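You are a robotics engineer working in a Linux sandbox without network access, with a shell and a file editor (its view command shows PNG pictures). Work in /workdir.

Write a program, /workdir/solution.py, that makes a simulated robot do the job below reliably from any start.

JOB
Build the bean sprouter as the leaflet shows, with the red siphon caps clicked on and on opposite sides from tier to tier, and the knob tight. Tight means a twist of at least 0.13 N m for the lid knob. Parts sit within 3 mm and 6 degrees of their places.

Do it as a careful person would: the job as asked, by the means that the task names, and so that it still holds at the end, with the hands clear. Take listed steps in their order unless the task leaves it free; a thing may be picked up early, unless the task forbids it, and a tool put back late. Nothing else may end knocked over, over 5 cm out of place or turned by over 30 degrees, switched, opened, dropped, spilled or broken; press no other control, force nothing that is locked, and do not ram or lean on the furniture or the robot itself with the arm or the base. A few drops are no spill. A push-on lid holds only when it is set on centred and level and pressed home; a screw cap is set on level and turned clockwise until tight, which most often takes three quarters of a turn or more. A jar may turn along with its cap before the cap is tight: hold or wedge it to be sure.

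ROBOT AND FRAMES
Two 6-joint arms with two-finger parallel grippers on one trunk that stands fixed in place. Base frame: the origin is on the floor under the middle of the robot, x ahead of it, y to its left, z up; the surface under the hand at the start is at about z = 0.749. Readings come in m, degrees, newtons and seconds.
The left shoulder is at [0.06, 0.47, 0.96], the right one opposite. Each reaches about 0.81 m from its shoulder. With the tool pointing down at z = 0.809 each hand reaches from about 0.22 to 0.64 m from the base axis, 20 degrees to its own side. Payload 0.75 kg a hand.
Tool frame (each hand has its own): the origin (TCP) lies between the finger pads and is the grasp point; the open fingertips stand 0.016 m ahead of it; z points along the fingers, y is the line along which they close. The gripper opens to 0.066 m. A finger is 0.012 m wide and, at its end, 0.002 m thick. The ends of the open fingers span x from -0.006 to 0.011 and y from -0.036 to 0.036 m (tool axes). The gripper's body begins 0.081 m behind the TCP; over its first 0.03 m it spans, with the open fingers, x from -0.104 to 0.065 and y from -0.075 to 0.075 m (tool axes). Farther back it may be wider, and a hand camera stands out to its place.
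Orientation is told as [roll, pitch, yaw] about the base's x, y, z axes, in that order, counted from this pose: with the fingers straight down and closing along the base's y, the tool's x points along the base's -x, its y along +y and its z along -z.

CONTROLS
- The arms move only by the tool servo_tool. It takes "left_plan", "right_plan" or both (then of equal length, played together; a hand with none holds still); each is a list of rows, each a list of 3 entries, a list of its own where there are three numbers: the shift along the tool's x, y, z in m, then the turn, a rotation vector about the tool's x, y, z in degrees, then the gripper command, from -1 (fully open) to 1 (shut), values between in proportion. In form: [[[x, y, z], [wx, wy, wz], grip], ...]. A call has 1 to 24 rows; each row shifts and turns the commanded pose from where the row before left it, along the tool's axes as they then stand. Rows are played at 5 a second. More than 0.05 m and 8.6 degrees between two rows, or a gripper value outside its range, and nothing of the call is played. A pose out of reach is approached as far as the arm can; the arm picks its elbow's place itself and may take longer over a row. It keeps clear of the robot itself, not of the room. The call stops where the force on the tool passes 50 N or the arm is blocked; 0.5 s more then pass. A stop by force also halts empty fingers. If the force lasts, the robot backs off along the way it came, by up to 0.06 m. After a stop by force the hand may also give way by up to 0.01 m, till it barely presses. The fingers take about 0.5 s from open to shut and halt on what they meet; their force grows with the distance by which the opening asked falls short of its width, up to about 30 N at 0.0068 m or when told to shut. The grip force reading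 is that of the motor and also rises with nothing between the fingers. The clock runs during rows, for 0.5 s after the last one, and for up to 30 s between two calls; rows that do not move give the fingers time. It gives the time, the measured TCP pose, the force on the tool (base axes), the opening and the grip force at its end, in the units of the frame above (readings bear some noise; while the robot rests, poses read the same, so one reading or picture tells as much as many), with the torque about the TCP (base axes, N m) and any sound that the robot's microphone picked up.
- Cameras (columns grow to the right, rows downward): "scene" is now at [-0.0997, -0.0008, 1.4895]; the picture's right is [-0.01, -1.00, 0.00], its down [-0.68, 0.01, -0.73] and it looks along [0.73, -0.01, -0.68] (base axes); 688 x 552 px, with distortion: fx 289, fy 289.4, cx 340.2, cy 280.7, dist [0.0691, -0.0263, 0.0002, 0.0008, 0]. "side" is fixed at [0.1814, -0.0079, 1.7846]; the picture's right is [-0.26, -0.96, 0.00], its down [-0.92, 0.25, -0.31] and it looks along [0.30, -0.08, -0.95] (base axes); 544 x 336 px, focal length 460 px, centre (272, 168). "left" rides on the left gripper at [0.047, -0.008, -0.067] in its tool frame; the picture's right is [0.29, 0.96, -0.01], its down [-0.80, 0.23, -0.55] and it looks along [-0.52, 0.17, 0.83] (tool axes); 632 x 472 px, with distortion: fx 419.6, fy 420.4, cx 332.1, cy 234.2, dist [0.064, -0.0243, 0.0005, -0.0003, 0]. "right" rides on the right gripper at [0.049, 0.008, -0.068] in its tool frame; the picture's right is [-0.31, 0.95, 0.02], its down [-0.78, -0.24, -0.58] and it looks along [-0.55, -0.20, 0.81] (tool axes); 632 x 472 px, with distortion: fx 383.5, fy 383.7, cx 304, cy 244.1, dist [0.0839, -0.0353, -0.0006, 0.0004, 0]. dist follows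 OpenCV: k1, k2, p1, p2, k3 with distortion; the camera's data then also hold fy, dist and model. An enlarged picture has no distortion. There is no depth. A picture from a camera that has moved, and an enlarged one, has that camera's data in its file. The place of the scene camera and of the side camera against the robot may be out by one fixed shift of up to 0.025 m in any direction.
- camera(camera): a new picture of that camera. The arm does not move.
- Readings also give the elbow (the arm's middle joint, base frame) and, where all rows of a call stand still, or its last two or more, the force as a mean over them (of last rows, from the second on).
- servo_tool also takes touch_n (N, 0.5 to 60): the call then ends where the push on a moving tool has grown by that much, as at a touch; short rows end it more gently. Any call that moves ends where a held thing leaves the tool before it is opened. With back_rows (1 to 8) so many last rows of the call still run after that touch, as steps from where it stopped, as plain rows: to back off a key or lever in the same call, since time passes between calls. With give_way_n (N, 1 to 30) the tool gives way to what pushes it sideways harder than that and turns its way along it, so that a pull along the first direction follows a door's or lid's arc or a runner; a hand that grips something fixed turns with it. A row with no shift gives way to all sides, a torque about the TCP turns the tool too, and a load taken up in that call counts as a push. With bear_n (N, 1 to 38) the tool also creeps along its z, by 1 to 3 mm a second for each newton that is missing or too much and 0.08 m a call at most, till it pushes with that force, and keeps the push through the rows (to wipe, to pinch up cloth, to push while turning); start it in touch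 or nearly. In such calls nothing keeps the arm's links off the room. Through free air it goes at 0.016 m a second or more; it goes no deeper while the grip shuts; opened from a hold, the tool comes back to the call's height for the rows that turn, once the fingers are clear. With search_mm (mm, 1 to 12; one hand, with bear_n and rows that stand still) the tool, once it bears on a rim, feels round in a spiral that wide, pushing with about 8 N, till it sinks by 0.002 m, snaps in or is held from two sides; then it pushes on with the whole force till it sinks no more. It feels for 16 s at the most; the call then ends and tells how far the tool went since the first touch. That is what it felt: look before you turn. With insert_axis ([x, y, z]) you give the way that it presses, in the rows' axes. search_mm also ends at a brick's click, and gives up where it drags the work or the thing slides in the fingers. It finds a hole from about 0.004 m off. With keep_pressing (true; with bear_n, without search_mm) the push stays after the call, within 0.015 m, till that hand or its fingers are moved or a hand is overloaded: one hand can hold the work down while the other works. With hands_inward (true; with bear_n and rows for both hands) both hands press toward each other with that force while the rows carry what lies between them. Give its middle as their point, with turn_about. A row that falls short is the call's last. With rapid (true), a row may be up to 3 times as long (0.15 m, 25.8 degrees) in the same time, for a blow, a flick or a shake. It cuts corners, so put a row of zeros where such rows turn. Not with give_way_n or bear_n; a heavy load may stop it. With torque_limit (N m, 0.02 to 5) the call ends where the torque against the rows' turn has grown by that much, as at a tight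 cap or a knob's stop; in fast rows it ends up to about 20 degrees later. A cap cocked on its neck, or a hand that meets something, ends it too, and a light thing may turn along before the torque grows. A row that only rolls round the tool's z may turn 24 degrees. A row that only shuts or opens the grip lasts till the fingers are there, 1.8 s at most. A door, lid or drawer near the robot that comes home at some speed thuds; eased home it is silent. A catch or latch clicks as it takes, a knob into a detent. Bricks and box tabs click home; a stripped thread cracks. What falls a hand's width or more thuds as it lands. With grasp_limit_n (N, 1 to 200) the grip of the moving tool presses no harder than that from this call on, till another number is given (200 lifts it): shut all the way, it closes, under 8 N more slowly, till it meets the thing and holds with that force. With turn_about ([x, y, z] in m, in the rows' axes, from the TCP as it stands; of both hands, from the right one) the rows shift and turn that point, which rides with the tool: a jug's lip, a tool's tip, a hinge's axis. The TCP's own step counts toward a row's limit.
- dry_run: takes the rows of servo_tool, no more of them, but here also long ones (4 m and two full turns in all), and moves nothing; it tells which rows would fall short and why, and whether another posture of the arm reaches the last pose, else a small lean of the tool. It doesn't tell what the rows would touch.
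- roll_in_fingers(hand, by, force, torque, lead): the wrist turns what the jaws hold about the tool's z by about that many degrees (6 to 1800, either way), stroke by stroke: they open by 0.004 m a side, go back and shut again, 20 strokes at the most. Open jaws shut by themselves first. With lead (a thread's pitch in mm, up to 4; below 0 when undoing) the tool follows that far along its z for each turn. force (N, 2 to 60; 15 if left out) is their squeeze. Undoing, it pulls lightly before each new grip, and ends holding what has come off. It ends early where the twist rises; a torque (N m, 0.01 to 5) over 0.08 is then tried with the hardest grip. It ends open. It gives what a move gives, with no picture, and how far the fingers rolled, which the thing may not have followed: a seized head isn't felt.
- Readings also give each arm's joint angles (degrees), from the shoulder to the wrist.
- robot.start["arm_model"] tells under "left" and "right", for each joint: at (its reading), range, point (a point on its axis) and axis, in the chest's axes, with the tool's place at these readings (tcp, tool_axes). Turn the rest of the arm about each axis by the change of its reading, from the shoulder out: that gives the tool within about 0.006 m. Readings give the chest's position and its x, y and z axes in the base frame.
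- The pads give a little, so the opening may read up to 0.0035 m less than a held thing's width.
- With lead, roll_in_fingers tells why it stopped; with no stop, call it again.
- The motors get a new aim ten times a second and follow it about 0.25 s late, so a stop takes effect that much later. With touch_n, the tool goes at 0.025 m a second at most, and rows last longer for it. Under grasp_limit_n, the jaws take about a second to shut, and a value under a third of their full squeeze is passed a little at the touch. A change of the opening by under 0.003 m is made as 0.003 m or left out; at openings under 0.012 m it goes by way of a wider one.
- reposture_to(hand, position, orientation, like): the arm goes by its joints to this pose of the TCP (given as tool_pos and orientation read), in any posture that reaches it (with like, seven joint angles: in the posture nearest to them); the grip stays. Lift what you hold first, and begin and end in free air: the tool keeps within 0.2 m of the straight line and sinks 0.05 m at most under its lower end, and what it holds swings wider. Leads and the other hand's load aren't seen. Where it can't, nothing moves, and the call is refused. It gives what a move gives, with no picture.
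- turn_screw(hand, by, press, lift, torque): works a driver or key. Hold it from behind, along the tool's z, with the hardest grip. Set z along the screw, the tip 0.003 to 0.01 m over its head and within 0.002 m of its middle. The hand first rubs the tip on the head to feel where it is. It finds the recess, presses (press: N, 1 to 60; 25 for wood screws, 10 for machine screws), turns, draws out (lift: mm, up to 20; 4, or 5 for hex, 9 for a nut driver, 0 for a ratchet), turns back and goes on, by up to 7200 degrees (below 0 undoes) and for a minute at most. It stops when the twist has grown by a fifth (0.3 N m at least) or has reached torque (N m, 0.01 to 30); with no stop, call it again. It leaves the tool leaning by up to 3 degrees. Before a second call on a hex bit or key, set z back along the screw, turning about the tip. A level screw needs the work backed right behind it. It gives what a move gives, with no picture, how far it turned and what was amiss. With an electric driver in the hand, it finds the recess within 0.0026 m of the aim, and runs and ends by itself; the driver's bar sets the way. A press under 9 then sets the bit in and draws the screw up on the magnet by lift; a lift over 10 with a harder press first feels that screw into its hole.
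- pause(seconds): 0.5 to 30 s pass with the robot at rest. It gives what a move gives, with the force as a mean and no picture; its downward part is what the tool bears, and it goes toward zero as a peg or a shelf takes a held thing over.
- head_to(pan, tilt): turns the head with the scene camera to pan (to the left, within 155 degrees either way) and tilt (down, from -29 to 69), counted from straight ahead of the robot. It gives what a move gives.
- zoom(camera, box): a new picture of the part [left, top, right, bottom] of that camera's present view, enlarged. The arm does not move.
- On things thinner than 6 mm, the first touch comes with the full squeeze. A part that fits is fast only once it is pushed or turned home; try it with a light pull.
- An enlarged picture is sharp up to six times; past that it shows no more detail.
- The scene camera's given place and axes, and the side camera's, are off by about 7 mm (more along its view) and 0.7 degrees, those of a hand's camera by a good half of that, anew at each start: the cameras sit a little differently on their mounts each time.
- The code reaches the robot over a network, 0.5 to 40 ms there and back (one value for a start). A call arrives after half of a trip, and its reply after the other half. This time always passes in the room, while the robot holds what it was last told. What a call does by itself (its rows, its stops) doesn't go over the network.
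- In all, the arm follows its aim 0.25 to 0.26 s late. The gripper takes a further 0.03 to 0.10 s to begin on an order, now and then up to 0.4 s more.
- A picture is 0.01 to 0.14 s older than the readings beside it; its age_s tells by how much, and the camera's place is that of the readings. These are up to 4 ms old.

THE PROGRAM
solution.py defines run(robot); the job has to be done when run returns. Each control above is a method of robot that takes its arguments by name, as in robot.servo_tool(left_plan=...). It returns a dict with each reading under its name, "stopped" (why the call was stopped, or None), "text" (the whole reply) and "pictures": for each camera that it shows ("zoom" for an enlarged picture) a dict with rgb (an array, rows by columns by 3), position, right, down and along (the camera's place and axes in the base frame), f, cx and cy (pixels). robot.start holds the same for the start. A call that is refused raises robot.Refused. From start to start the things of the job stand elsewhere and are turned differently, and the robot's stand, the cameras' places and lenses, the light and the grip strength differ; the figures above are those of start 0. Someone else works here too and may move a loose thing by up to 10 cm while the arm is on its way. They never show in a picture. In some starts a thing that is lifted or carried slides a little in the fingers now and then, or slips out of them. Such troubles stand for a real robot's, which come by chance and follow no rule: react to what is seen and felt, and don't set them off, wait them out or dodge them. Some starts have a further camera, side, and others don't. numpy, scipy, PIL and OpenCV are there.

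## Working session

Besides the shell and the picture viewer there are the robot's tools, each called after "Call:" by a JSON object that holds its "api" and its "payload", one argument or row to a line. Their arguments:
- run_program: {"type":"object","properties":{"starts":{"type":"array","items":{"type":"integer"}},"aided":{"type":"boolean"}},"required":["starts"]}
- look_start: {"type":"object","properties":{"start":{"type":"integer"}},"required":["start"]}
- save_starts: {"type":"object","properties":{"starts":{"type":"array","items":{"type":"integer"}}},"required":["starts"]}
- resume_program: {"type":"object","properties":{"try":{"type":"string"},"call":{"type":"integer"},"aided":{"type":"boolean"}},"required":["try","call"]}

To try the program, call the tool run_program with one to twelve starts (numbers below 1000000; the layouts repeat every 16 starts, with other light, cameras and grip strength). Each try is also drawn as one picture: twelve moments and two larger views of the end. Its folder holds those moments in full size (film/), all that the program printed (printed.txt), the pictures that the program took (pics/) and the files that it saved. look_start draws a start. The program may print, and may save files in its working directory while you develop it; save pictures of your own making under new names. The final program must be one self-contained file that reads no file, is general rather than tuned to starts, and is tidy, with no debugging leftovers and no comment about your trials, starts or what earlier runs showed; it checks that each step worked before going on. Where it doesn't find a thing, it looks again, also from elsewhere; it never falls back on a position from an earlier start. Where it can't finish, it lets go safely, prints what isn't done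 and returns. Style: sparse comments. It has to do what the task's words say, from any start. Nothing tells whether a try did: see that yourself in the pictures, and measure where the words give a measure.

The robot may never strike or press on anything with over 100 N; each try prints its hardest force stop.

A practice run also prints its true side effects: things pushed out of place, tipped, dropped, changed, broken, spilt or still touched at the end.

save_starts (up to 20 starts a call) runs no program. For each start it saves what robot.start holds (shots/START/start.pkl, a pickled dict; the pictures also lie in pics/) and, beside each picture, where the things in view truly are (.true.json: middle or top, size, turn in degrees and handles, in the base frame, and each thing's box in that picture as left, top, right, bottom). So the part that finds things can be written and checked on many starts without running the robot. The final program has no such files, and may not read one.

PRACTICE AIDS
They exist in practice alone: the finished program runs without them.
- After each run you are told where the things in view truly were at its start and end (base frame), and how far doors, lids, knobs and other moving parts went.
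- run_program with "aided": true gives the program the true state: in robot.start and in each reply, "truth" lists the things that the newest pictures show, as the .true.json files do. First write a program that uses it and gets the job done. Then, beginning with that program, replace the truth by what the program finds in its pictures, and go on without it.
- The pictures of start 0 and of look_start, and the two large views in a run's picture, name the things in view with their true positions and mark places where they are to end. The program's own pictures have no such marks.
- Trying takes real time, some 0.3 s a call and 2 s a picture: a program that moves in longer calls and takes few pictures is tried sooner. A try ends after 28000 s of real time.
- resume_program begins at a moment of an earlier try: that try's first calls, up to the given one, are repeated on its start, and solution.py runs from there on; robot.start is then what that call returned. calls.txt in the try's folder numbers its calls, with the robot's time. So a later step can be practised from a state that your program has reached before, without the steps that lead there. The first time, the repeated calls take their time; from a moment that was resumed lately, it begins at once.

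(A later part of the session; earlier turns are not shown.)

```bash
cd /workdir && cat src/s1_*.py src/s2_*.py
```

```text
"""Builds the bean sprouter. Lengths are in mm, angles in radians, poses are 4x4 matrices."""
import itertools

import cv2
import numpy as np
from numpy.linalg import inv, norm
from scipy.spatial.transform import Rotation

DEG = np.pi / 180
QUARTER = np.pi / 2
UP = np.array([0.0, 0.0, 1.0])
DOWN = np.diag([-1.0, 1.0, -1.0, 1.0])


# ---------------------------------------------------------------- poses (all take batches)

def vector(*parts):
    return np.stack(np.broadcast_arrays(*parts), -1).astype(float)


def unit(v):
    return v / np.maximum(norm(v, axis=-1, keepdims=True), 1e-12)


def frame(p, R):
    T = np.zeros(np.broadcast_shapes(np.shape(p)[:-1], np.shape(R)[:-2]) + (4, 4))
    T[..., :3, :3], T[..., :3, 3], T[..., 3, 3] = R, p, 1
    return T


def shift(x=0, y=0, z=0):
    return frame(vector(x, y, z), np.eye(3))


def turn(x=0, y=0, z=0):
    return frame(np.zeros(3), Rotation.from_rotvec(vector(x, y, z)).as_matrix())


def nudge(T, d):
    """T shifted by d[:3] and turned about its own origin by d[3:], both in the outer axes."""
    return frame(T[..., :3, 3] + d[..., :3], Rotation.from_rotvec(d[..., 3:]).as_matrix() @ T[..., :3, :3])


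def gap(A, B):
    """The nudge that takes B to A."""
    R = A[..., :3, :3] @ np.swapaxes(B[..., :3, :3], -1, -2)
    return np.concatenate([A[..., :3, 3] - B[..., :3, 3], Rotation.from_matrix(R).as_rotvec()], -1)


def moved(T, points):
    return points @ np.swapaxes(T[..., :3, :3], -1, -2) + T[..., None, :3, 3]


def scaled(T, factor):
    return frame(T[..., :3, 3] * np.asarray(factor)[..., None], T[..., :3, :3])


def spread(across, along, tilt, yaw):
    return np.array([across, across, along, tilt * DEG, tilt * DEG, yaw * DEG])


SIZE, TABLE, TRAY_BOARD, FITTINGS_BOARD = range(4)


class Belief:
    """Iterated Kalman filter over every unknown: calibration, size, heights and poses."""

    def __init__(self):
        self.x, self.P = np.array([1.0, 749, 770, 770]), np.diag([0.045, 1, 1, 1]) ** 2
        self.P[TABLE:, TABLE:] += 8 ** 2
        self.commit()

    def commit(self):
        self.prior, self.pending = (self.x.copy(), self.P.copy()), []

    def add(self, sigma):
        block = slice(len(self.x), len(self.x) + len(sigma))
        self.x, self.P = np.pad(self.x, (0, len(sigma))), np.pad(self.P, (0, len(sigma)))
        self.loosen(block, sigma)
        return block

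    def loosen(self, block, sigma):
        self.P[block, block] += np.diag(np.square(sigma))
        self.commit()

    def reset(self, block, sigma):
        self.x[block] = self.P[block] = self.P[:, block] = 0
        self.loosen(block, sigma)

    def probes(self):
        return self.x + 1e-5 * np.eye(len(self.x) + 1, len(self.x), -1)

    def predict(self, pose_of, block=slice(0), sigma=0):
        """A pose and its covariance, as if the block were looser by sigma."""
        T = pose_of(self.probes())
        J = gap(T[1:], T[0]) * 1e5
        return T[0], J.T @ self.P @ J + J[block].T * np.square(sigma) @ J[block]

    def update(self, residual):
        """All uncommitted measurements are weighed anew, so a wrong one can be outvoted."""
        self.pending.append(residual)
        x0, P0 = self.prior
        stiffness = inv(P0)
        for tolerance in (400, 60, 20):
            H, g = stiffness.copy(), stiffness @ (self.x - x0)
            for measure in self.pending:
                r = measure(self.probes())
                J = (r[1:] - r[0]) * 1e5
                fresh = measure is residual and tolerance == 400
                weight = 1 if fresh else 1 / (1 + r[0] @ r[0] / tolerance)
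                H += weight * J @ J.T
                g += weight * J @ r[0]
            self.P = inv(H)
            self.x = self.x - self.P @ g


# ---------------------------------------------------------------- outlines in pictures

def contour(half, radius, per_side, per_corner):
    """Points and outward normals round a square with rounded corners."""
    core = half - radius
    along = (np.arange(per_side) + 0.5) / max(per_side, 1) * 2 - 1
    centres = core * np.r_[1 + 1j * along, np.full(per_corner, 1 + 1j)]
    outward = np.r_[np.ones(per_side), 1j ** ((np.arange(per_corner) + 0.5) / per_corner)]
    centres, outward = [np.outer(1j ** np.arange(4), z).ravel() for z in (centres, outward)]
    return [vector(z.real, z.imag, 0) for z in (centres + radius * outward, outward)]


def prism(half, radius, *section):
    points, normals = contour(half, radius, 0, 8)
    return np.concatenate([points - inset * normals + z * UP for inset, z in section])


def cuboid(x, y, z):
    return np.array(list(itertools.product(x, y, z)), float)


class Ring:
    """A thin rim. Its outline is a set of points with the outward direction at each."""

    def __init__(self, tint, half, radius, *section):
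        points, normals = contour(half, radius, 16, 2)
        self.tint, self.tangent = tint, np.cross(UP, normals)
        self.points = np.stack([points - inset * normals + z * UP for inset, z in section], 1)

    def outline(self, eye):
        side = unit(np.cross(self.points.mean(1) - eye, self.tangent))
        offset = np.einsum('nkc,nc->nk', self.points, side)
        i = np.arange(len(offset))
        return np.r_[self.points[i, offset.argmax(1)], self.points[i, offset.argmin(1)]], np.r_[side, -side]


class Solid:
    """A convex body."""

    def __init__(self, tint, points, count=100):
        self.tint, self.points, self.count = tint, points, count

    def outline(self, eye):
        middle = self.points.mean(0)
        axes = np.linalg.svd([middle - eye])[2]
        rays = (self.points - eye) @ axes.T
        flat = rays[:, 1:] / np.maximum(np.abs(rays[:, :1]), 1)
        a = cv2.convexHull(np.float32(1000 * flat), returnPoints=False)[:, 0]
        b = np.roll(a, -1)
        run = np.r_[0, np.cumsum(norm(flat[b] - flat[a], axis=1))]
        at = (np.arange(self.count) + 0.5) / self.count * run[-1]
        i = np.searchsorted(run, at) - 1
        edge = (self.points[b] - self.points[a])[i]
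        points = self.points[a[i]] + edge * ((at - run[i]) / np.diff(run)[i])[:, None]
        side = unit(np.cross(points - eye, edge))
        return points, side * np.sign(np.sum(side * (points - middle), 1, keepdims=True))


TINTS = {
    'green': lambda r, g, b: g - np.maximum(r, b),
    'blue': lambda r, g, b: b - (r + g) / 2,
    'red': lambda r, g, b: r - (g + b) / 2,
    'white': lambda r, g, b: np.minimum(np.minimum(r, g), b),
    'black': lambda r, g, b: 110 - np.maximum(np.maximum(r, g), b),
}
DIRECTIONS = 12


def grey_gain(picture):
    pixels = picture['rgb'][::4, ::4].reshape(-1, 3) + 1.0
    pixels = pixels[(pixels.min(1) > 50) & (pixels.min(1) > 0.6 * pixels.max(1))]
    return np.float32(1 / np.median(pixels / pixels.mean(1, keepdims=True), axis=0))


def direction_bin(x, y):
    return np.round(np.arctan2(y, x) * DIRECTIONS / (2 * np.pi)).astype(int) % DIRECTIONS


class View:
    """An undistorted, colour-balanced picture; `clear` marks the pixels that nothing hides."""

    def __init__(self, picture, gain):
        rgb = np.ascontiguousarray(picture['rgb'])
        self.size = rgb.shape[1::-1]
        self.f = np.array([picture['f'], picture.get('fy', picture['f'])])
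        self.c = np.array([picture['cx'], picture['cy']]) - 0.5
        self.K = np.array([[self.f[0], 0, self.c[0]], [0, self.f[1], self.c[1]], [0, 0, 1]])
        axes = Rotation.from_matrix(np.c_[picture['right'], picture['down'], picture['along']])
        self.stated = frame(1000 * np.array(picture['position']), axes.as_matrix())
        valid = np.ones(rgb.shape[:2], np.uint8)
        if picture.get('dist') is not None:
            maps = cv2.initUndistortRectifyMap(self.K, np.float64(picture['dist']), None, self.K, self.size, cv2.CV_32FC1)
            rgb = cv2.remap(rgb, *maps, cv2.INTER_LINEAR, borderMode=cv2.BORDER_REPLICATE)
            valid = cv2.remap(valid, *maps, cv2.INTER_NEAREST)
        self.clear = self.valid = cv2.erode(valid, np.ones((7, 7)), borderType=cv2.BORDER_CONSTANT, borderValue=0)
        self.rgb = cv2.GaussianBlur(np.float32(rgb), (0, 0), 0.8) * gain
        self.tints = {name: np.maximum(of(*cv2.split(self.rgb)), 0) for name, of in TINTS.items()}
        self.distance_maps = {}

    def pixel(self, points):
        return points[..., :2] / np.maximum(points[..., 2:], 1) * self.f + self.c

    def index(self, pixels):
        return tuple(np.clip(pixels[..., i] + 0.5, 0, self.size[i] - 1).astype(np.intp) for i in (1, 0))

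    def paint(self, mask, points, value, margin=0):
        if points[:, 2].max() > 10:
            hull = cv2.convexHull(np.int32(np.clip(self.pixel(points) + 0.5, -20000, 20000)))
            cv2.fillConvexPoly(mask, hull, value)
            cv2.polylines(mask, [hull], True, value, 1 + 2 * margin)
        return mask

    def hide(self, bodies):
        self.clear = self.valid.copy()
        for points in bodies:
            self.paint(self.clear, points, 0, 3)

    def sample(self, tint, pixels):
        return cv2.remap(self.tints[tint], np.float32(pixels), None, cv2.INTER_LINEAR, borderMode=cv2.BORDER_REPLICATE)

    def distances(self, tint):
        """Per direction, the distance to the nearest edge where the tint falls off that way."""
        if tint not in self.distance_maps:
            level = cv2.GaussianBlur(self.tints[tint], (0, 0), 0.7)
            scale = -125 / (cv2.dilate(level, np.ones((7, 7))) + 25)
            dx, dy = [np.int16(cv2.Sobel(level, -1, *order) * scale) for order in ((1, 0), (0, 1))]
            edge = cv2.Canny(dx, dy, 30, 55, L2gradient=True) > 0
            bins = np.full(edge.shape, -DIRECTIONS, np.int8)
            bins[edge] = direction_bin(dx[edge], dy[edge])
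            maps = []
            for k in range(DIRECTIONS):
                empty = (bins != k) & (bins != (k + 1) % DIRECTIONS) & (bins != (k - 1) % DIRECTIONS)
                maps.append(np.uint8(np.minimum(cv2.distanceTransform(np.uint8(empty), cv2.DIST_L2, 3) + 0.5, 255)))
            self.distance_maps[tint] = np.array(maps)
        return self.distance_maps[tint]

    def trace(self, shape, M):
        points, side = shape.outline(inv(M)[:3, 3])
        return points, unit((side @ M[:3, :3].T)[:, :2])

    def likeness(self, shapes, M, poses, tolerance):
        """How well the outlines, as they appear at pose M, meet edges at each of the poses."""
        cameras = np.ascontiguousarray(np.moveaxis(self.K @ poses[:, :3], 1, 0), np.float32)
        worth = np.float32(1 / (1 + (np.arange(256) / tolerance) ** 2))
        scores = []
        for shape in shapes:
            points, normals = [a[::2] for a in self.trace(shape, M)]
            u, v, depth = cameras @ np.float32(np.c_[points, np.ones(len(points))].T)
            columns, rows = [np.int32(np.clip(a / np.maximum(depth, 1) + 0.5, 0, n - 1)) for a, n in zip((u, v), self.size)]
            at = rows * self.size[0] + columns
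            away = self.distances(shape.tint).take(at + direction_bin(*normals.T) * self.clear.size)
            scores.append(np.where(self.clear.take(at), worth.take(away), np.float32(0.35)))
        return np.concatenate(scores, 1).mean(1)

    def edges(self, shapes, M, reach):
        """For the visible outline points: offset to the edge, whether one was found, derivative by pose."""
        found = []
        for shape in shapes:
            points, normals = self.trace(shape, M)
            points = moved(M, points)
            pixels = self.pixel(points)
            steps = np.arange(-reach - 2, reach + 3)
            line = np.clip(pixels, -99, 9999)[:, None] + steps[:, None] * normals[:, None]
            beside = (normals[:, ::-1] * [-1, 1])[:, None]
            profile = np.mean([self.sample(shape.tint, line + k * beside) for k in (-1.5, 0, 1.5)], 0)
            fall = (profile[:, :-2] - profile[:, 2:]) / (2 * (profile.max(1, keepdims=True) + 25))
            peak = (fall[:, 1:-1] >= fall[:, :-2]) & (fall[:, 1:-1] > np.maximum(fall[:, 2:], 0.025))
            k = np.argmax(peak * fall[:, 1:-1] * np.exp(-(steps[2:-2] / reach) ** 2), 1)
            a, b, c = [fall[np.arange(len(k)), k + j] for j in range(3)]
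            offset = steps[2:-2][k] + np.clip(0.5 * (a - c) / np.minimum(a - 2 * b + c, -1e-6), -1, 1)
            push = np.c_[normals * self.f, -np.sum(normals * (pixels - self.c), 1)] / np.maximum(points[:, 2:], 1)
            J = np.c_[push, np.cross(points - M[:3, 3], push)]
            found.append(np.c_[offset, peak.any(1), J, self.clear[self.index(pixels)] * (points[:, 2] > 15)])
        found = np.concatenate(found)
        shown = found[found[:, -1] > 0]
        return shown[:, 0], shown[:, 1] > 0, shown[:, 2:8], len(shown) / len(found)


class Match:
    """Outlines fitted to a view, from a pose M in camera axes that has covariance S."""

    def __init__(self, view, shapes, M, S, seed=0):
        self.pose, self.quality, self.surprise = M, 0.0, 0.0
        root = np.linalg.cholesky(S + np.diag(spread(0.01, 0.01, 0.01, 0.01) ** 2))
        _, _, J, self.shown = view.edges(shapes, M, 2)
        if len(J) < 8:
            return
        blur = np.sqrt(np.mean(np.sum((J @ root) ** 2, 1)))
        pool, width, random = np.zeros((1, 6)), 1.4, np.random.default_rng(seed)
        while width * blur > 0.8:
            trials = np.r_[pool, pool[random.integers(len(pool), size=1500)] + width * random.normal(size=(1500, 6))]
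            score = view.likeness(shapes, nudge(M, root @ pool[0]), nudge(M, trials @ root.T), 1 + 0.2 * width * blur)
            pool = trials[np.argsort(0.003 * np.sum(trials ** 2, 1) - score)[:25]]
            width *= 0.6
        z = pool[0]
        for reach in (5, 4, 3, 3, 2, 2):
            offset, found, J, _ = view.edges(shapes, nudge(M, root @ z), reach)
            weight = found / (1 + (offset / (0.4 * reach)) ** 2) ** 2
            A = J @ root
            z = z + np.linalg.solve(A.T * weight @ A + np.eye(6), A.T * weight @ offset - z)
        self.pose, self.surprise = nudge(M, root @ z), norm(z)
        offset, found, J, self.shown = view.edges(shapes, self.pose, 2)
        good = found & (np.abs(offset) < 1.2)
        self.offset, self.J = offset[good], J[good]
        self.quality = good.mean() if good.sum() >= 8 else 0.0

    def residual(self, pose_of, slack):
        """The match as a measurement; `slack` spans pose errors that the filter does not model."""
        swell = np.hypot(0.4, 0.1 * norm(self.J[:, :3], axis=1, keepdims=True))
        common = np.c_[swell, self.J @ slack]
        whiten = inv(np.linalg.cholesky(np.eye(len(common)) + common @ common.T))
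        Q, R = np.linalg.qr(whiten @ self.J)
        rest = Q.T @ whiten @ self.offset
        return lambda x: gap(pose_of(x), self.pose) @ R.T - rest


def mosaic(tiles):
    """One picture from enlarged pictures that lie side by side."""
    f = tiles[0]['f']
    spans = np.array([[np.array([0, 0]) - (t['cx'], t['cy']), np.array(t['rgb'].shape[1::-1]) - (t['cx'], t['cy'])]
                      for t in tiles]) * np.array([f / t['f'] for t in tiles])[:, None, None]
    corner = np.array([spans[:, 0, 0].min(), spans[:, 0, 1].max()])
    width, height = np.int32([spans[:, 1, 0].max(), spans[:, 1, 1].min()] - corner)
    rgb = np.zeros((height, width, 3), np.uint8)
    for tile, span in zip(tiles, spans):
        k = f / tile['f']
        warp = np.c_[k * np.eye(2), span[0] - corner + (k - 1) / 2]
        cv2.warpAffine(np.ascontiguousarray(tile['rgb']), warp, (width, height), rgb, borderMode=cv2.BORDER_TRANSPARENT)
    return dict(tiles[0], rgb=rgb, cx=-corner[0], cy=-corner[1])
```

```bash
cd /workdir && cat src/s3_*.py src/s4_*.py
```

```text
# ---------------------------------------------------------------- the parts, at nominal size

class Kind:
    """A sort of part. Its origin is the middle of its top (of the plate, for the lid)."""

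    def __init__(self, name, count, period, body, *shapes):
        self.name, self.count, self.period, self.body, self.shapes = name, count, period * DEG, body, shapes
        self.half, self.height = body.max(0)[:2], -body[:, 2].min()
        self.big = self.half.min() > 50
        self.level = TABLE if name == 'basin' else TRAY_BOARD if self.big else FITTINGS_BOARD


def plain(name, count, period, tint, body):
    return Kind(name, count, period, body, Solid(tint, body))


def vessel(depth):
    return prism(55, 8, (0, 0), (0, -depth), (3.8, -depth - 6))


TIER = 36
SLOT = -11
SPOUT = np.array([28.0, 0.0, -23.0])
STUD = prism(4, 4, (0, 11), (0, 20), (1, 21))
PLATE = cuboid((-1.5, 1.5), (-51.2, 51.2), (-26, 0))
BASIN = plain('basin', 1, 90, 'green', vessel(42))
TANK = Kind('water tank', 1, 90, vessel(TIER), Solid('blue', prism(55, 8, (0, 0), (0, -35.6))))
TRAY = Kind('seed tray', 3, 90, vessel(TIER), Ring('green', 55, 8, (0, 0), (3, 0), (0, -3), (3, -3)))
LID = Kind('lid', 1, 90, vessel(4), Solid('green', prism(54.8, 7.6, (0, 0), (0, -2.8))), Solid('white', STUD, 30))
CAP = plain('siphon cap', 4, 1, 'red', prism(9, 9, (1.6, 0), (0, -1.6), (0.2, -20)))
KNOB = plain('lid knob', 1, 1, 'white', prism(14.8, 14.8, (0.8, 0), (0, -0.8), (0, -20)))
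DIVIDER = Kind('divider', 3, 180, PLATE, Solid('white', PLATE), Solid('white', PLATE[1::2]))
KINDS = (TRAY, TANK, BASIN, LID, CAP, KNOB, DIVIDER)


class Trouble(Exception):
    pass


class Spot:
    """A place on a level surface, whose height is entry `level` of the filter."""

    def __init__(self, level, x, y):
        self.level, self.x, self.y = level, x, y

    def pose(self, x):
        return shift(self.x, self.y, x[..., self.level])


class Thing:
    """A part, at `rest` on its `base`: a spot, another part or a hand."""

    def __init__(self, belief, kind):
        self.belief, self.kind = belief, kind
        self.block = belief.add(np.ones(6))
        self.base = self.rest = self.pivot = None
        self.votes, self.misses = np.zeros(4), 0

    def put(self, base, rest, sigma, pivot=None):
        self.base, self.rest, self.pivot = base, rest, rest if pivot is None else pivot
        self.belief.reset(self.block, sigma)

    def loosen(self, sigma):
        self.belief.loosen(self.block, sigma)

    def local(self, x=None):
        x = self.belief.x if x is None else x
        return scaled(nudge(self.pivot, x[..., self.block]) @ inv(self.pivot) @ self.rest, x[..., SIZE])

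    def pose(self, x=None):
        x = self.belief.x if x is None else x
        return self.base.pose(x) @ self.local(x)

    def root(self):
        return self.base.root() if isinstance(self.base, Thing) else self

    def rests_on(self, other):
        return self is other or isinstance(self.base, Thing) and self.base.rests_on(other)

    def key(self):
        """The turn that brings x to the spout's side."""
        return turn(z=QUARTER * self.votes.argmax())

    def hull(self):
        return moved(self.pose(), self.kind.body * self.belief.x[SIZE])


# ---------------------------------------------------------------- the arms

UPPER_ARM, FOREARM, HAND = (59.6, 0, 300), 300, 199.7
JOINT_RANGE = DEG * np.array([[-175, -104, 2, -175, -105, -175], [175, 70, 178, 175, 126, 175]])
FINGER = np.r_[cuboid((-1.1, 8.75), (-0.1, 1.85), [15]), cuboid((-17, 17.7), (4.3, 21.8), [-30])]
FINGER_ROOT = np.r_[FINGER[4:], cuboid((-22, 30), (3, 26), (-45, -81))]
PALM = [cuboid((-35, 35), (-75, 75), (-81, -115)), cuboid((-104, 65), (-25, 25), (-81, -140)),
        cuboid((38, 66), (-28, 28), (-62, -85)), cuboid((-32, 32), (-32, 32), (-115, -230))]


def both_fingers(points, width):
    return [(points + [0, width / 2, 0]) * [1, side, 1] for side in (1, -1)]


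def links(q):
    """Elbow, wrist and tool poses from the shoulder."""
    q = np.moveaxis(q, -1, 0)
    elbow = turn(z=q[0]) @ turn(y=q[1]) @ shift(*UPPER_ARM)
    wrist = elbow @ turn(y=q[2]) @ shift(z=FOREARM) @ turn(z=q[3])
    return elbow, wrist, wrist @ turn(y=q[4]) @ turn(z=q[5]) @ shift(z=HAND)


def angles(T):
    """Joint angles for a tool pose from the shoulder, and how far the wrist has to reach."""
    x, y, z = np.moveaxis(T[..., :3, 3] - HAND * T[..., :3, 2], -1, 0)
    reach, upper = np.sqrt(x * x + y * y + z * z), norm(UPPER_ARM)
    d, pan, lean = np.clip(reach, 100, 600), np.arctan2(y, x), np.arctan2(np.hypot(x, y), z)
    lift = lean - np.arccos((upper ** 2 + d * d - FOREARM ** 2) / (2 * upper * d)) - np.arcsin(UPPER_ARM[0] / upper)
    slope = lean + np.arccos((FOREARM ** 2 + d * d - upper ** 2) / (2 * FOREARM * d))
    W = np.moveaxis(turn(y=-slope) @ turn(z=-pan) @ T, (-2, -1), (0, 1))
    return vector(pan, lift, slope - lift, np.arctan2(W[1, 2], W[0, 2]), np.arccos(np.clip(W[2, 2], -1, 1)),
                  np.arctan2(W[2, 1], -W[2, 0])), reach


def loads(q):
    """Gravity's lever at each joint, in m."""
    elbow, wrist, tool = links(q)
    outward = vector(np.cos(q[..., 0]), np.sin(q[..., 0]), 0)
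    hand = 90 * tool[..., :3, 2]
    e, w, h = [np.sum(p * outward, -1) for p in (elbow[..., :3, 3], wrist[..., :3, 3], hand)]
    roll, pitch = [np.sum(np.cross(UP, hand) * wrist[..., :3, axis], -1) for axis in (2, 1)]
    return vector(0, 0.42 * e + 0.58 * w + 0.3 * h, w - e + 0.5 * h, roll, pitch, 0) / 1000


def pace(cost):
    """Fractional path indices of rows that speed up and slow down gently."""
    run = np.r_[0, np.cumsum(cost + 1e-9)]
    for n in itertools.count(1):
        speed = np.minimum(np.minimum(np.arange(1, n + 1) / 3, np.arange(n, 0, -1) / 4), 1)
        if speed.sum() >= run[-1]:
            return np.interp(np.cumsum(speed) / speed.sum() * run[-1], run, np.arange(len(run)))


class Arm:
    """One arm. `q` is what the motors read, `aim` what they are told, `pose` where the tool truly is."""

    FRICTION = DEG * np.array([0.1, 1.0, 0.28, 0.08, 0.05, 0.15])
    TAKE_UP = np.array([0.7, 5, 1.5, 0.5, 0.5, 0.7])
    DROOP = DEG * np.array([0, 0.6, 0, 0, 0, 0])
    STIFFNESS = 1000 * np.array([43, 265, 227, 78, 37, 10.4])

    def __init__(self, robot, belief, name):
        self.robot, self.belief, self.name = robot, belief, name
        self.side = 1 if name == 'left' else -1
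        self.shoulder = shift(60, 470 * self.side, 960)
        self.offset = belief.add(DEG * np.array([1.5, 1.5, 1.5, 2.5, 2.5, 2.5]))
        self.sag = belief.add(DEG * np.array([0.01, 3, 2, 6, 5, 0.01]))
        self.tip = belief.add(spread(0.7, 0.7, 0.2, 0.2))
        self.mount = belief.add(spread(3.2, 3.5, 0.3, 0.3))
        self.drift = belief.add(spread(0.1, 0.1, 0.01, 0.01))
        self.read(robot.start)
        self.bracket = inv(self.stated) @ View(robot.start['pictures'][name], 1).stated
        self.aim, self.lead, self.relaxed = self.q.copy(), np.zeros(6), np.zeros(6)
        self.opening, self.held, self.heard, self.adrift = self.width, None, '', False

    def read(self, reply):
        def reading(key):
            return np.array(reply[f'{self.name}_{key}'])
        R = Rotation.from_euler('xyz', reading('orientation'), degrees=True).as_matrix()
        self.stated = frame(1000 * reading('tool_pos'), R) @ DOWN
        self.q = angles(inv(self.shoulder) @ self.stated)[0]
        self.push, self.twist, self.width = reading('force')[2], reading('torque')[2], 1000 * reading('gripper_width')
        self.reply = reply

    def pose(self, x=None, q=None):
        x, q = self.belief.x if x is None else x, self.q if q is None else q
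        tool = links(q + x[..., self.offset] + x[..., self.sag] * loads(q))[2]
        return self.shoulder @ tool @ self.flex(x)

    def flex(self, x):
        return nudge(shift(z=-HAND), x[..., self.drift]) @ nudge(shift(z=HAND), x[..., self.tip])

    def lens(self, x):
        return nudge(self.bracket, x[..., self.mount])

    def bodies(self):
        return both_fingers(FINGER, self.width) + both_fingers(FINGER_ROOT, self.width) + PALM

    def solve(self, T):
        """Motor angles for a true tool pose, and the room left to the nearest limit of the arm."""
        x = self.belief.x
        true, reach = angles(inv(self.shoulder) @ T @ inv(self.flex(x)))
        q = true
        for _ in range(3):
            q = true - x[self.offset] - x[self.sag] * loads(q)
        room = np.minimum(q - JOINT_RANGE[0], JOINT_RANGE[1] - q).min(-1) / DEG
        return np.clip(q, *JOINT_RANGE), np.minimum(2 * room, np.minimum(597 - reach, reach - 150))

    def play(self, aims, speed=40):
        """Sends the motors' aim along a path of joint angles, at up to `speed` mm a row."""
        aims = np.vstack([self.aim, aims])
        poses = links(aims)[2]
        steps = gap(poses[1:], poses[:-1])
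        at = pace(np.maximum(norm(steps[:, :3], axis=1) / speed, norm(steps[:, 3:], axis=1) / (8 * DEG)))
        aims = np.array([np.interp(at, np.arange(len(aims)), joint) for joint in aims.T]).T
        for part in np.array_split(aims, -(-len(aims) // 24)):
            poses = links(np.vstack([self.aim, part]))[2]
            grip = float(np.clip(1 - self.opening / 33, -1, 1))
            rows = [[(d[:3] / 1000).tolist(), (d[3:] / DEG).tolist(), grip]
                    for d in gap(inv(poses[:-1]) @ poses[1:], np.eye(4))]
            self.read(self.robot.servo_tool(**{f'{self.name}_plan': rows}))
            self.aim = part[-1]
            self.heard += str(self.reply.get('heard') or '')
            if self.reply['stopped']:
                self.aim, self.lead, self.adrift = self.q.copy(), np.zeros(6), True
                raise Trouble(f"the {self.name} arm was stopped: {self.reply['stopped']}")

    def leads(self, steps):
        """How far the aim has to run ahead of each joint to overcome its friction."""
        leads = []
        for step in steps:
            self.lead = np.clip(self.lead + self.TAKE_UP * step, -self.FRICTION, self.FRICTION)
            leads.append(self.lead)
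        return np.array(leads)

    def follow(self, path, speed, afresh=False):
        bias = self.aim - self.q - self.lead
        if afresh:
            bias = np.linspace(bias, -self.DROOP, len(path))
        self.play(path + bias + self.leads(np.diff(np.vstack([self.q, path]), axis=0)), speed)

    def line(self, A, B):
        return self.solve(nudge(A, np.linspace(0, 1, 41)[1:, None] * gap(B, A)))[0]

    def move(self, T, speed=15):
        self.follow(self.line(self.pose(), T), speed)

    def travel(self, T, height):
        """To T by way of the given height."""
        A = self.pose()
        up, down = [shift(z=max(height - end[2, 3], 0)) @ end for end in (A, T)]
        up, down = self.line(A, up), self.line(down, T)
        self.follow(np.r_[up, np.linspace(up[-1], down[0], 40), down], 42, afresh=True)
        self.belief.reset(self.drift, spread(0.6, 0.6, 0.15, 0.15))
        if self.adrift:
            self.aim, self.adrift = self.q + self.lead - self.DROOP, False

    def settle(self, T, tolerance, tries=4):
        """Corrects all but the height, until the tool is in line with T."""
        for _ in range(tries):
            error = gap(self.pose(), T)
            if norm(error[:2]) < tolerance and norm(error[3:] * [30, 30, 60]) < tolerance:
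                break
            self.follow([self.q + 0.8 * (self.solve(shift(z=error[2]) @ T)[0] - self.q)], 40)

    def give(self, force):
        """The change of aim that makes the tool push straight down with that force."""
        heights = links(self.q + 1e-5 * np.eye(7, 6, -1))[2][:, 2, 3]
        return force * (heights[0] - heights[1:]) * 1e5 / self.STIFFNESS

    def lower(self, T, step, force, steer_to=0.0):
        """Sinks to T, or until it pushes with that force. Returns the height that is left."""
        idle, stalls, before = max(self.push, 2), 0, np.inf
        for _ in range(70):
            height = self.pose()[2, 3] - T[2, 3]
            stalls = stalls + 1 if before - height < 0.25 * min(step, height) else 0
            if stalls == 0:
                self.relaxed = self.aim - self.q
            if height < 0.5 or self.push - idle > force or 3 * stalls > force + 12:
                break
            here, below = self.solve(shift(z=[height, height - np.clip(height, 1, step)]) @ T)[0]
            if stalls > 1:
                self.play([self.aim + self.give(3)])
            else:
                self.follow([self.q + below - here + 0.7 * (here - self.q) * (height > steer_to)], 40)
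            before = height
        return height

    def ease(self):
        self.play([self.q + self.relaxed])

    def grip(self, opening):
        self.opening = opening
        self.play([self.aim])
```

```bash
cd /workdir && cat src/s5_*.py src/s6_*.py
```

```text
# ---------------------------------------------------------------- finding and following the parts

SHOVES = np.outer([1, 4, 12], spread(2.5, 0.1, 0.02, 1.7))
SLIPS = np.outer([1, 3.5], [2, 0.3, 2, 1 * DEG, 4 * DEG, 1.5 * DEG])


class World:
    def __init__(self, robot):
        self.robot, self.belief = robot, Belief()
        self.gains = {name: grey_gain(picture) for name, picture in robot.start['pictures'].items()}
        self.head = self.belief.add(spread(11, 11, 0.6, 0.6))
        self.arms = [Arm(robot, self.belief, name) for name in ('left', 'right')]
        self.things, self.ghosts, self.overview = [], [], None
        self.missing = [Thing(self.belief, kind) for kind in KINDS for _ in range(kind.count)]

    @property
    def size(self):
        return self.belief.x[SIZE]

    def all(self, kind):
        return [thing for thing in self.things if thing.kind is kind]

    def hand_view(self, arm):
        view = View(self.robot.camera(camera=arm.name)['pictures'][arm.name], self.gains[arm.name])
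        view.arm, view.pose = arm, lambda x, q=arm.q: arm.pose(x, q) @ arm.lens(x)
        return view

    def scene_view(self, points, focal):
        """The head camera's view, enlarged to this focal length round each of the points."""
        if self.overview is None:
            self.robot.head_to(pan=0, tilt=52)
            self.overview = View(self.robot.camera(camera='scene')['pictures']['scene'], 1)
        whole, tiles = self.overview, []
        half = np.array(whole.size) * whole.f / focal / 2
        for middle in whole.pixel(moved(inv(nudge(whole.stated, self.belief.x[self.head])), np.array(points, float))):
            middle = np.clip(middle, half, whole.size - half)
            box = np.r_[middle - half, middle + half].round().astype(int).tolist()
            tiles.append(self.robot.zoom(camera='scene', box=box)['pictures']['zoom'])
        view = View(mosaic(tiles) if len(tiles) > 1 else tiles[0], self.gains['scene'])
        view.arm, view.pose = None, lambda x: nudge(view.stated, x[..., self.head])
        return view

    def table_view(self):
        return self.scene_view([(450, y, 780) for y in (440, -20, -480)], 1000)

    def blank(self, view, thing=None):
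        """Blanks out the hands, and what stands in front of the thing."""
        eye = view.pose(self.belief.x)
        bodies = [moved(arm.pose(), body) for arm in self.arms for body in arm.bodies()[:4 if arm is view.arm else None]]
        if thing is not None:
            away = norm(thing.hull().mean(0) - eye[:3, 3])
            for other in self.things:
                hull = other.hull()
                if other.kind is not TRAY and other.base is not thing and not thing.rests_on(other):
                    bodies += [hull] if norm(hull.mean(0) - eye[:3, 3]) < away else []
        view.hide([moved(inv(eye), body) for body in bodies])

    def in_view(self, view, thing):
        return lambda x: scaled(inv(view.pose(x)) @ thing.pose(x), 1 / x[..., SIZE])

    def match(self, view, thing, *looser):
        self.blank(view, thing)
        expected, best = self.belief.predict(self.in_view(view, thing), *looser), None
        for seed in range(3):
            match = Match(view, thing.kind.shapes, *expected, seed)
            if best is None or match.quality > best.quality:
                best = match
            if best.quality > 0.85:
                break
        return best

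    def accept(self, view, thing, match):
        through_arm = (view.arm is not None) != (thing.base in self.arms)
        pivot = shift(z=85) if view.arm else match.pose
        sigma = spread(0.35, 0.35, 0.15, 0.15) if through_arm else spread(0.12, 0.12, 0.08, 0.08)
        slack = gap(nudge(pivot, np.diag(sigma)) @ inv(pivot) @ match.pose, match.pose).T
        self.belief.update(match.residual(self.in_view(view, thing), slack))
        if thing.kind in (TRAY, TANK):
            thing.votes += self.spout_votes(view, thing.kind, match.pose)

    def see(self, view, thing, shown=0.25, quality=0.55, doubts=(), loose=None):
        """Measures a thing. If it is not as expected, what it stands on may have moved by one of `doubts`."""
        match, loose = self.match(view, thing), loose or thing.root()
        for sigma in doubts:
            if match.quality < 0.8 and match.shown >= shown:
                wider = self.match(view, thing, loose.block, sigma)
                if wider.shown > max(0.7 * match.shown, shown) and wider.quality > max(match.quality, quality) + 0.12:
                    loose.loosen(sigma)
                    match = wider
        found = match.shown >= shown and match.quality >= quality and match.surprise < 8
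        if found:
            if match.surprise > 4 and len(doubts):
                loose.loosen(doubts[0])
            self.accept(view, thing, match)
        return found

    def spout_votes(self, view, kind, M):
        """For each quarter turn, how much the picture shows a spout, and a tray's ribs, where they would be."""
        def level(tint, points):
            pixels = view.pixel(moved(M @ turn(z=QUARTER * np.arange(4)), points))
            return view.sample(tint, pixels), view.clear[view.index(pixels)].all(1)
        circle = contour(1, 1, 0, 3)[0]
        (top, _), (around, clear) = level('white', SPOUT + 2 * circle), level('white', SPOUT + 6.5 * circle)
        votes = clear * np.clip(8 * (np.median(top, 1) / (np.median(around, 1) + 1) - 1), -0.3, 1)
        if kind is TRAY:
            for side in (1, -1):
                ribs, clear = level('green', cuboid((SLOT - 3.4, SLOT + 3.4), (47.5 * side, 50 * side), (-15, -21, -27)))
                votes += clear * np.clip(np.median(ribs, 1) / 12, 0, 1)
        return votes

    def see_fingers(self, view):
        """The fingers' outline tells how the camera sits on its bracket."""
        def pose_of(x):
            return inv(view.arm.lens(x))
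        view.hide([])
        shapes = [Solid('black', finger) for finger in both_fingers(FINGER, view.arm.width)]
        match = max((Match(view, shapes, *self.belief.predict(pose_of), seed) for seed in range(3)),
                    key=lambda match: match.quality)
        if match.quality > 0.5:
            self.belief.update(match.residual(pose_of, np.diag(spread(0.15, 0.3, 0.1, 0.1))))

    def stand(self, thing, x, y, yaw, sigma):
        thing.put(Spot(thing.kind.level, x, y), shift(z=thing.kind.height) @ turn(z=yaw), sigma)

    def candidates(self, view, kind, level, tolerance):
        """Places on a level, as (x, y, yaw), where the outline of a kind meets edges; the best first."""
        eye = inv(view.pose(self.belief.x))
        step = tolerance * (1 if kind.big else 0.8)
        offsets = cuboid(np.arange(-40, 40, step), np.arange(-40, 40, step), [0])
        shifts = frame(offsets @ eye[:3, :3].T / self.size, np.eye(3))
        found = []
        for cell in cuboid(range(220, 720, 80), range(-640, 641, 80), [level + kind.height * self.size]):
            at = view.index(view.pixel(moved(eye, cell + offsets)))
            if not (view.clear[at] & ((view.tints[kind.shapes[0].tint][at] > 12) | (kind is TRAY))).any():
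                continue
            for yaw in np.arange(0, kind.period, tolerance / 45):
                M = scaled(eye @ shift(*cell) @ turn(z=yaw), 1 / self.size)
                score = view.likeness(kind.shapes, M, shifts @ M, 0.7 * tolerance * view.f[0] / max(M[2, 3], 50))
                found += [(score[i], *(cell + offsets[i])[:2], yaw) for i in np.argsort(-score)[:3 if kind.big else 30]]
        chosen = []
        for score, *place in sorted(found, reverse=True):
            if score < 0.4 or len(chosen) > 3 * kind.count + 4:
                break
            if all(norm(np.subtract(place, other)[:2]) > (20 if kind.half.max() > 50 else 10) for other in chosen):
                chosen.append(place)
        return iter(chosen)

    def looks_right(self, view, kind, M):
        """Whether the inside of a fitted outline has the colour of the kind, and a divider has two ends."""
        shape, mask = kind.shapes[0], np.zeros_like(view.clear)
        for value, margin in ((1, 7), (0, 2), (2, 0)):
            view.paint(mask, moved(M, shape.points.reshape(-1, 3)), value, margin)
        around, inside = [(mask == value) & (view.clear > 0) for value in (1, 2)]
        if not (inside.any() and around.any()):
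            return False
        if kind is DIVIDER:
            here, *along = view.likeness(kind.shapes, M, M @ shift(y=[0, -50, 50]), 1.5)
            if max(along) > 0.85 * here:
                return False
        tint = view.tints[shape.tint][inside]
        if shape.tint == 'white':
            return np.percentile(tint, 85) > 1.45 * np.percentile(view.rgb[around].max(1), 30)
        return (np.mean(tint > 0.15 * view.rgb[inside].max(1)) > 0.6) != (kind is TRAY)

    def crowded(self, thing):
        middle = thing.pose()[None, :3, 3]
        return any((np.abs(moved(inv(other.pose()), middle)[0, :2]) < other.kind.half + 0.5 * thing.kind.half.min()).all()
                   for other in self.things if other is not thing and other.base not in self.arms)

    def spot(self, view, thing, places, doubt):
        """Stands the thing at the first of the places where it shows and no other part is."""
        for place in places:
            self.stand(thing, *place, doubt)
            if self.crowded(thing) or any(kind is thing.kind and norm(at - place[:2]) < 20 for kind, at in self.ghosts):
                continue
            match = self.match(view, thing)
            if (match.shown > 0.5 and match.quality > (0.62 if thing.kind is DIVIDER else 0.78)
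                    and self.looks_right(view, thing.kind, match.pose)):
                thing.votes, thing.misses = np.zeros(4), 0
                self.accept(view, thing, match)
                if not self.crowded(thing):
                    return True
        return False

    def lose(self, thing):
        self.things.remove(thing)
        self.missing.append(thing)

    def survey(self, view, tidy=False):
        """Looks for the missing parts. While all is tidy, each stands on its own board."""
        for kind in KINDS:
            wanted = [thing for thing in self.missing if thing.kind is kind]
            if wanted:
                self.blank(view)
                places = self.candidates(view, kind, self.belief.x[kind.level], 6 if kind is TRAY else 5 if kind.big else 3.5)
                doubt = spread(4, 1 if kind.big else 0.3, 0.15, 3) if tidy else spread(9, 12, 3 if kind.big else 0.5, 3)
                for thing in wanted:
                    if self.spot(view, thing, places, doubt):
                        self.missing.remove(thing)
                        self.things.append(thing)


# ---------------------------------------------------------------- choosing grasps

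HOVER = 45
PINCH = shift(3, 0, 10)
GRIP_DOUBT = np.array([1, 0.4, 1.3, 1.2 * DEG, 1.2 * DEG, 0.7 * DEG])


def hand_points(opening):
    def between(a, b, n):
        return np.linspace(a, b, n).reshape(-1, 3)
    edges = np.linspace(FINGER[:4], FINGER[4:], 8)
    finger = np.r_[between(edges[:, [0, 2]], edges[:, [1, 3]], 3), FINGER_ROOT]
    return np.concatenate(both_fingers(finger, opening) + [between(box[::2], box[::2][[1, 3, 0, 2]], 4) for box in PALM])


def opening_for(kind, size):
    return {CAP: 18 * size + 10, KNOB: 30 * size + 10, LID: 22 * size + 14}.get(kind, 13)


def grasps(kind, size):
    """Tool poses in the axes of a part, and how unwelcome each is."""
    if kind in (CAP, KNOB, LID):
        pinches = [(0, 0, 6 if kind is LID else -11, yaw) for yaw in np.arange(0, 360, 15) * DEG]
    elif kind is DIVIDER:
        pinches = [(0, y, -12, yaw) for y, yaw in ((-16, QUARTER), (-28, QUARTER), (16, -QUARTER), (28, -QUARTER))]
    else:
        pinches = [(*turn(z=wall)[:2, :2] @ [53.7, along], -16, wall + flip) for wall in QUARTER * np.arange(4)
                   for along in (0, 12, -12, 26, -26) for flip in (QUARTER, -QUARTER)]
        pinches = [p for p in pinches if kind is not TRAY or abs(p[0] - SLOT) > 20]
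    x, y, z, yaw, lean = np.array([(*pinch, lean) for pinch in pinches for lean in range(-40, 41, 8)]).T
    poses = shift(size * x, size * y, size * z) @ turn(z=yaw) @ DOWN @ turn(y=lean * DEG)
    off_centre = np.abs(x * np.cos(yaw) + y * np.sin(yaw))
    return poses @ shift(0 if kind is KNOB else -3, 0, -12), (lean / 12) ** 2 + (off_centre / 20) ** 2


def strain(arm, poses, rise):
    room = np.minimum(arm.solve(poses)[1], arm.solve(shift(z=rise) @ poses)[1])
    return np.where(room < 3, 1000 - room, 0) + (np.maximum(35 - room, 0) / 20) ** 2


def crowding(world, poses, opening, ignore):
    points, cost = moved(poses, hand_points(opening)), 0
    for thing in world.things:
        T = thing.pose()
        if thing is not ignore and norm(T[:2, 3] - poses[..., :2, 3], axis=-1).min() < 200:
            local = moved(inv(T), points)
            half = thing.kind.half * world.size
            corner = min(half.min(), 15 if thing.kind is KNOB else 9)
            beside = norm(np.maximum(np.abs(local[..., :2]) - half + corner, 0), axis=-1) - corner
            if thing.kind in (TRAY, TANK, BASIN):
                beside = np.maximum(beside, -3 - beside)
            room = np.maximum(beside, local[..., 2]) - np.where(hand_points(opening)[:, 2] < -35, 8, 0)
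            cost = cost + (np.maximum(7 - room.min(-1), 0) / 1.5) ** 2
    middles = np.array([thing.pose()[:2, 3] for thing in world.things])
    overhang = np.maximum(points[..., 0] - middles[:, 0].max(), middles[:, 1].min() - points[..., 1]).max(-1)
    return cost + (np.maximum(overhang - 80, 0) / 40) ** 2


class Plan:
    """The best arm and grasp for carrying a thing to `place`, and the spin about the vertical it arrives with."""

    def __init__(self, world, thing, place):
        kind, start = thing.kind, thing.pose() @ thing.key()
        opening = opening_for(kind, world.size)
        spins = turn(z=np.arange(0, 2 * np.pi - 0.01, max(kind.period, 15 * DEG)))
        if thing.base in world.arms:
            arms, holds, unwelcome = [thing.base], inv(thing.local() @ thing.key())[None], 0
        else:
            arms, (holds, unwelcome) = world.arms, grasps(kind, world.size)
            unwelcome = unwelcome + crowding(world, start @ holds, opening, thing)
        ends = (place @ spins @ holds[:, None]).reshape(-1, 4, 4)
        _, first, same = np.unique(ends.round(2), axis=0, return_index=True, return_inverse=True)
        ends, same = ends[first], same.reshape(len(holds), -1)
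        awkward = 0.3 * (1 + ends[:, 0, 0])
        if kind is CAP:
            awkward += crowding(world, ends, opening + 3, thing)
        self.thing, self.cost = thing, np.inf
        for arm in arms:
            cost = (strain(arm, ends, 20 if kind is KNOB else HOVER) + awkward)[same]
            cost += 0.1 * np.abs(arm.solve(ends)[0][same, 5] - arm.solve(start @ holds)[0][:, 5:])
            if thing.base is not arm:
                cost += (unwelcome + strain(arm, start @ holds, HOVER))[:, None]
            if kind in (TRAY, TANK):
                cost[:, 1:] += [200, 300, 200]
            i, j = np.unravel_index(cost.argmin(), cost.shape)
            if cost[i, j] < self.cost:
                self.cost, self.arm, self.hold, self.spin = cost[i, j], arm, holds[i], spins[j]


def vantage(arm, point, distance, roll):
    """A pose that looks at the point, from as nearly above as the arm reaches."""
    outward = point - arm.shoulder[:3, 3]
    poses = (shift(*point) @ turn(z=np.arctan2(outward[1], outward[0])) @ turn(y=-DEG * np.arange(0, 50, 3))
             @ shift(z=distance) @ turn(z=roll * DEG) @ DOWN)
    room = arm.solve(poses)[1]
    return poses[np.argmax(np.minimum(room, 15))]


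def building_site(world, view):
    """A pose for the basin on bare table, where both arms can work on the stack."""
    basin, (left, right) = world.all(BASIN)[0], world.arms
    eye = inv(view.pose(world.belief.x))
    grid = vector(*np.meshgrid(np.arange(150, 700, 2), np.arange(-450, 350, 2), indexing='ij'), world.belief.x[TABLE])
    at = view.index(view.pixel(moved(eye, grid)))
    brightness = np.log(cv2.medianBlur(view.tints['white'][at], 5) + 5)
    under, around = [view.paint(np.zeros_like(view.valid), moved(eye, basin.hull()), 1, margin)[at] > 0 for margin in (12, 45)]
    even = cv2.morphologyEx(brightness, cv2.MORPH_GRADIENT, np.ones((3, 3))) < 0.12
    bare = under | even & (brightness > np.median(brightness[around & ~under]) - 0.3) & (view.valid[at] > 0)
    others = [thing for thing in world.things if thing is not basin]
    front = min(thing.hull()[:, 0].min() for thing in others) - 15
    bare &= grid[..., 0] > front
    patches = cv2.connectedComponents(np.uint8(bare), connectivity=4)[1]
    room = 2 * cv2.distanceTransform(np.uint8(patches == np.median(patches[under])), cv2.DIST_C, 3) - 55 * world.size

    def away(T):
        return norm(grid[..., :2] - T[:2, 3], axis=-1)
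    cost = np.maximum(8 - room, 0) ** 2
    cost += (np.maximum(away(right.shoulder) - 495, 0) / 8) ** 2 + (np.maximum(away(left.shoulder) - 480, 0) / 30) ** 2
    for thing in others:
        cost += (np.maximum((190 if thing.kind.big else 160) - away(thing.pose()), 0) / 15) ** 2
    return grid.reshape(-1, 3)[cost.argmin()]
```

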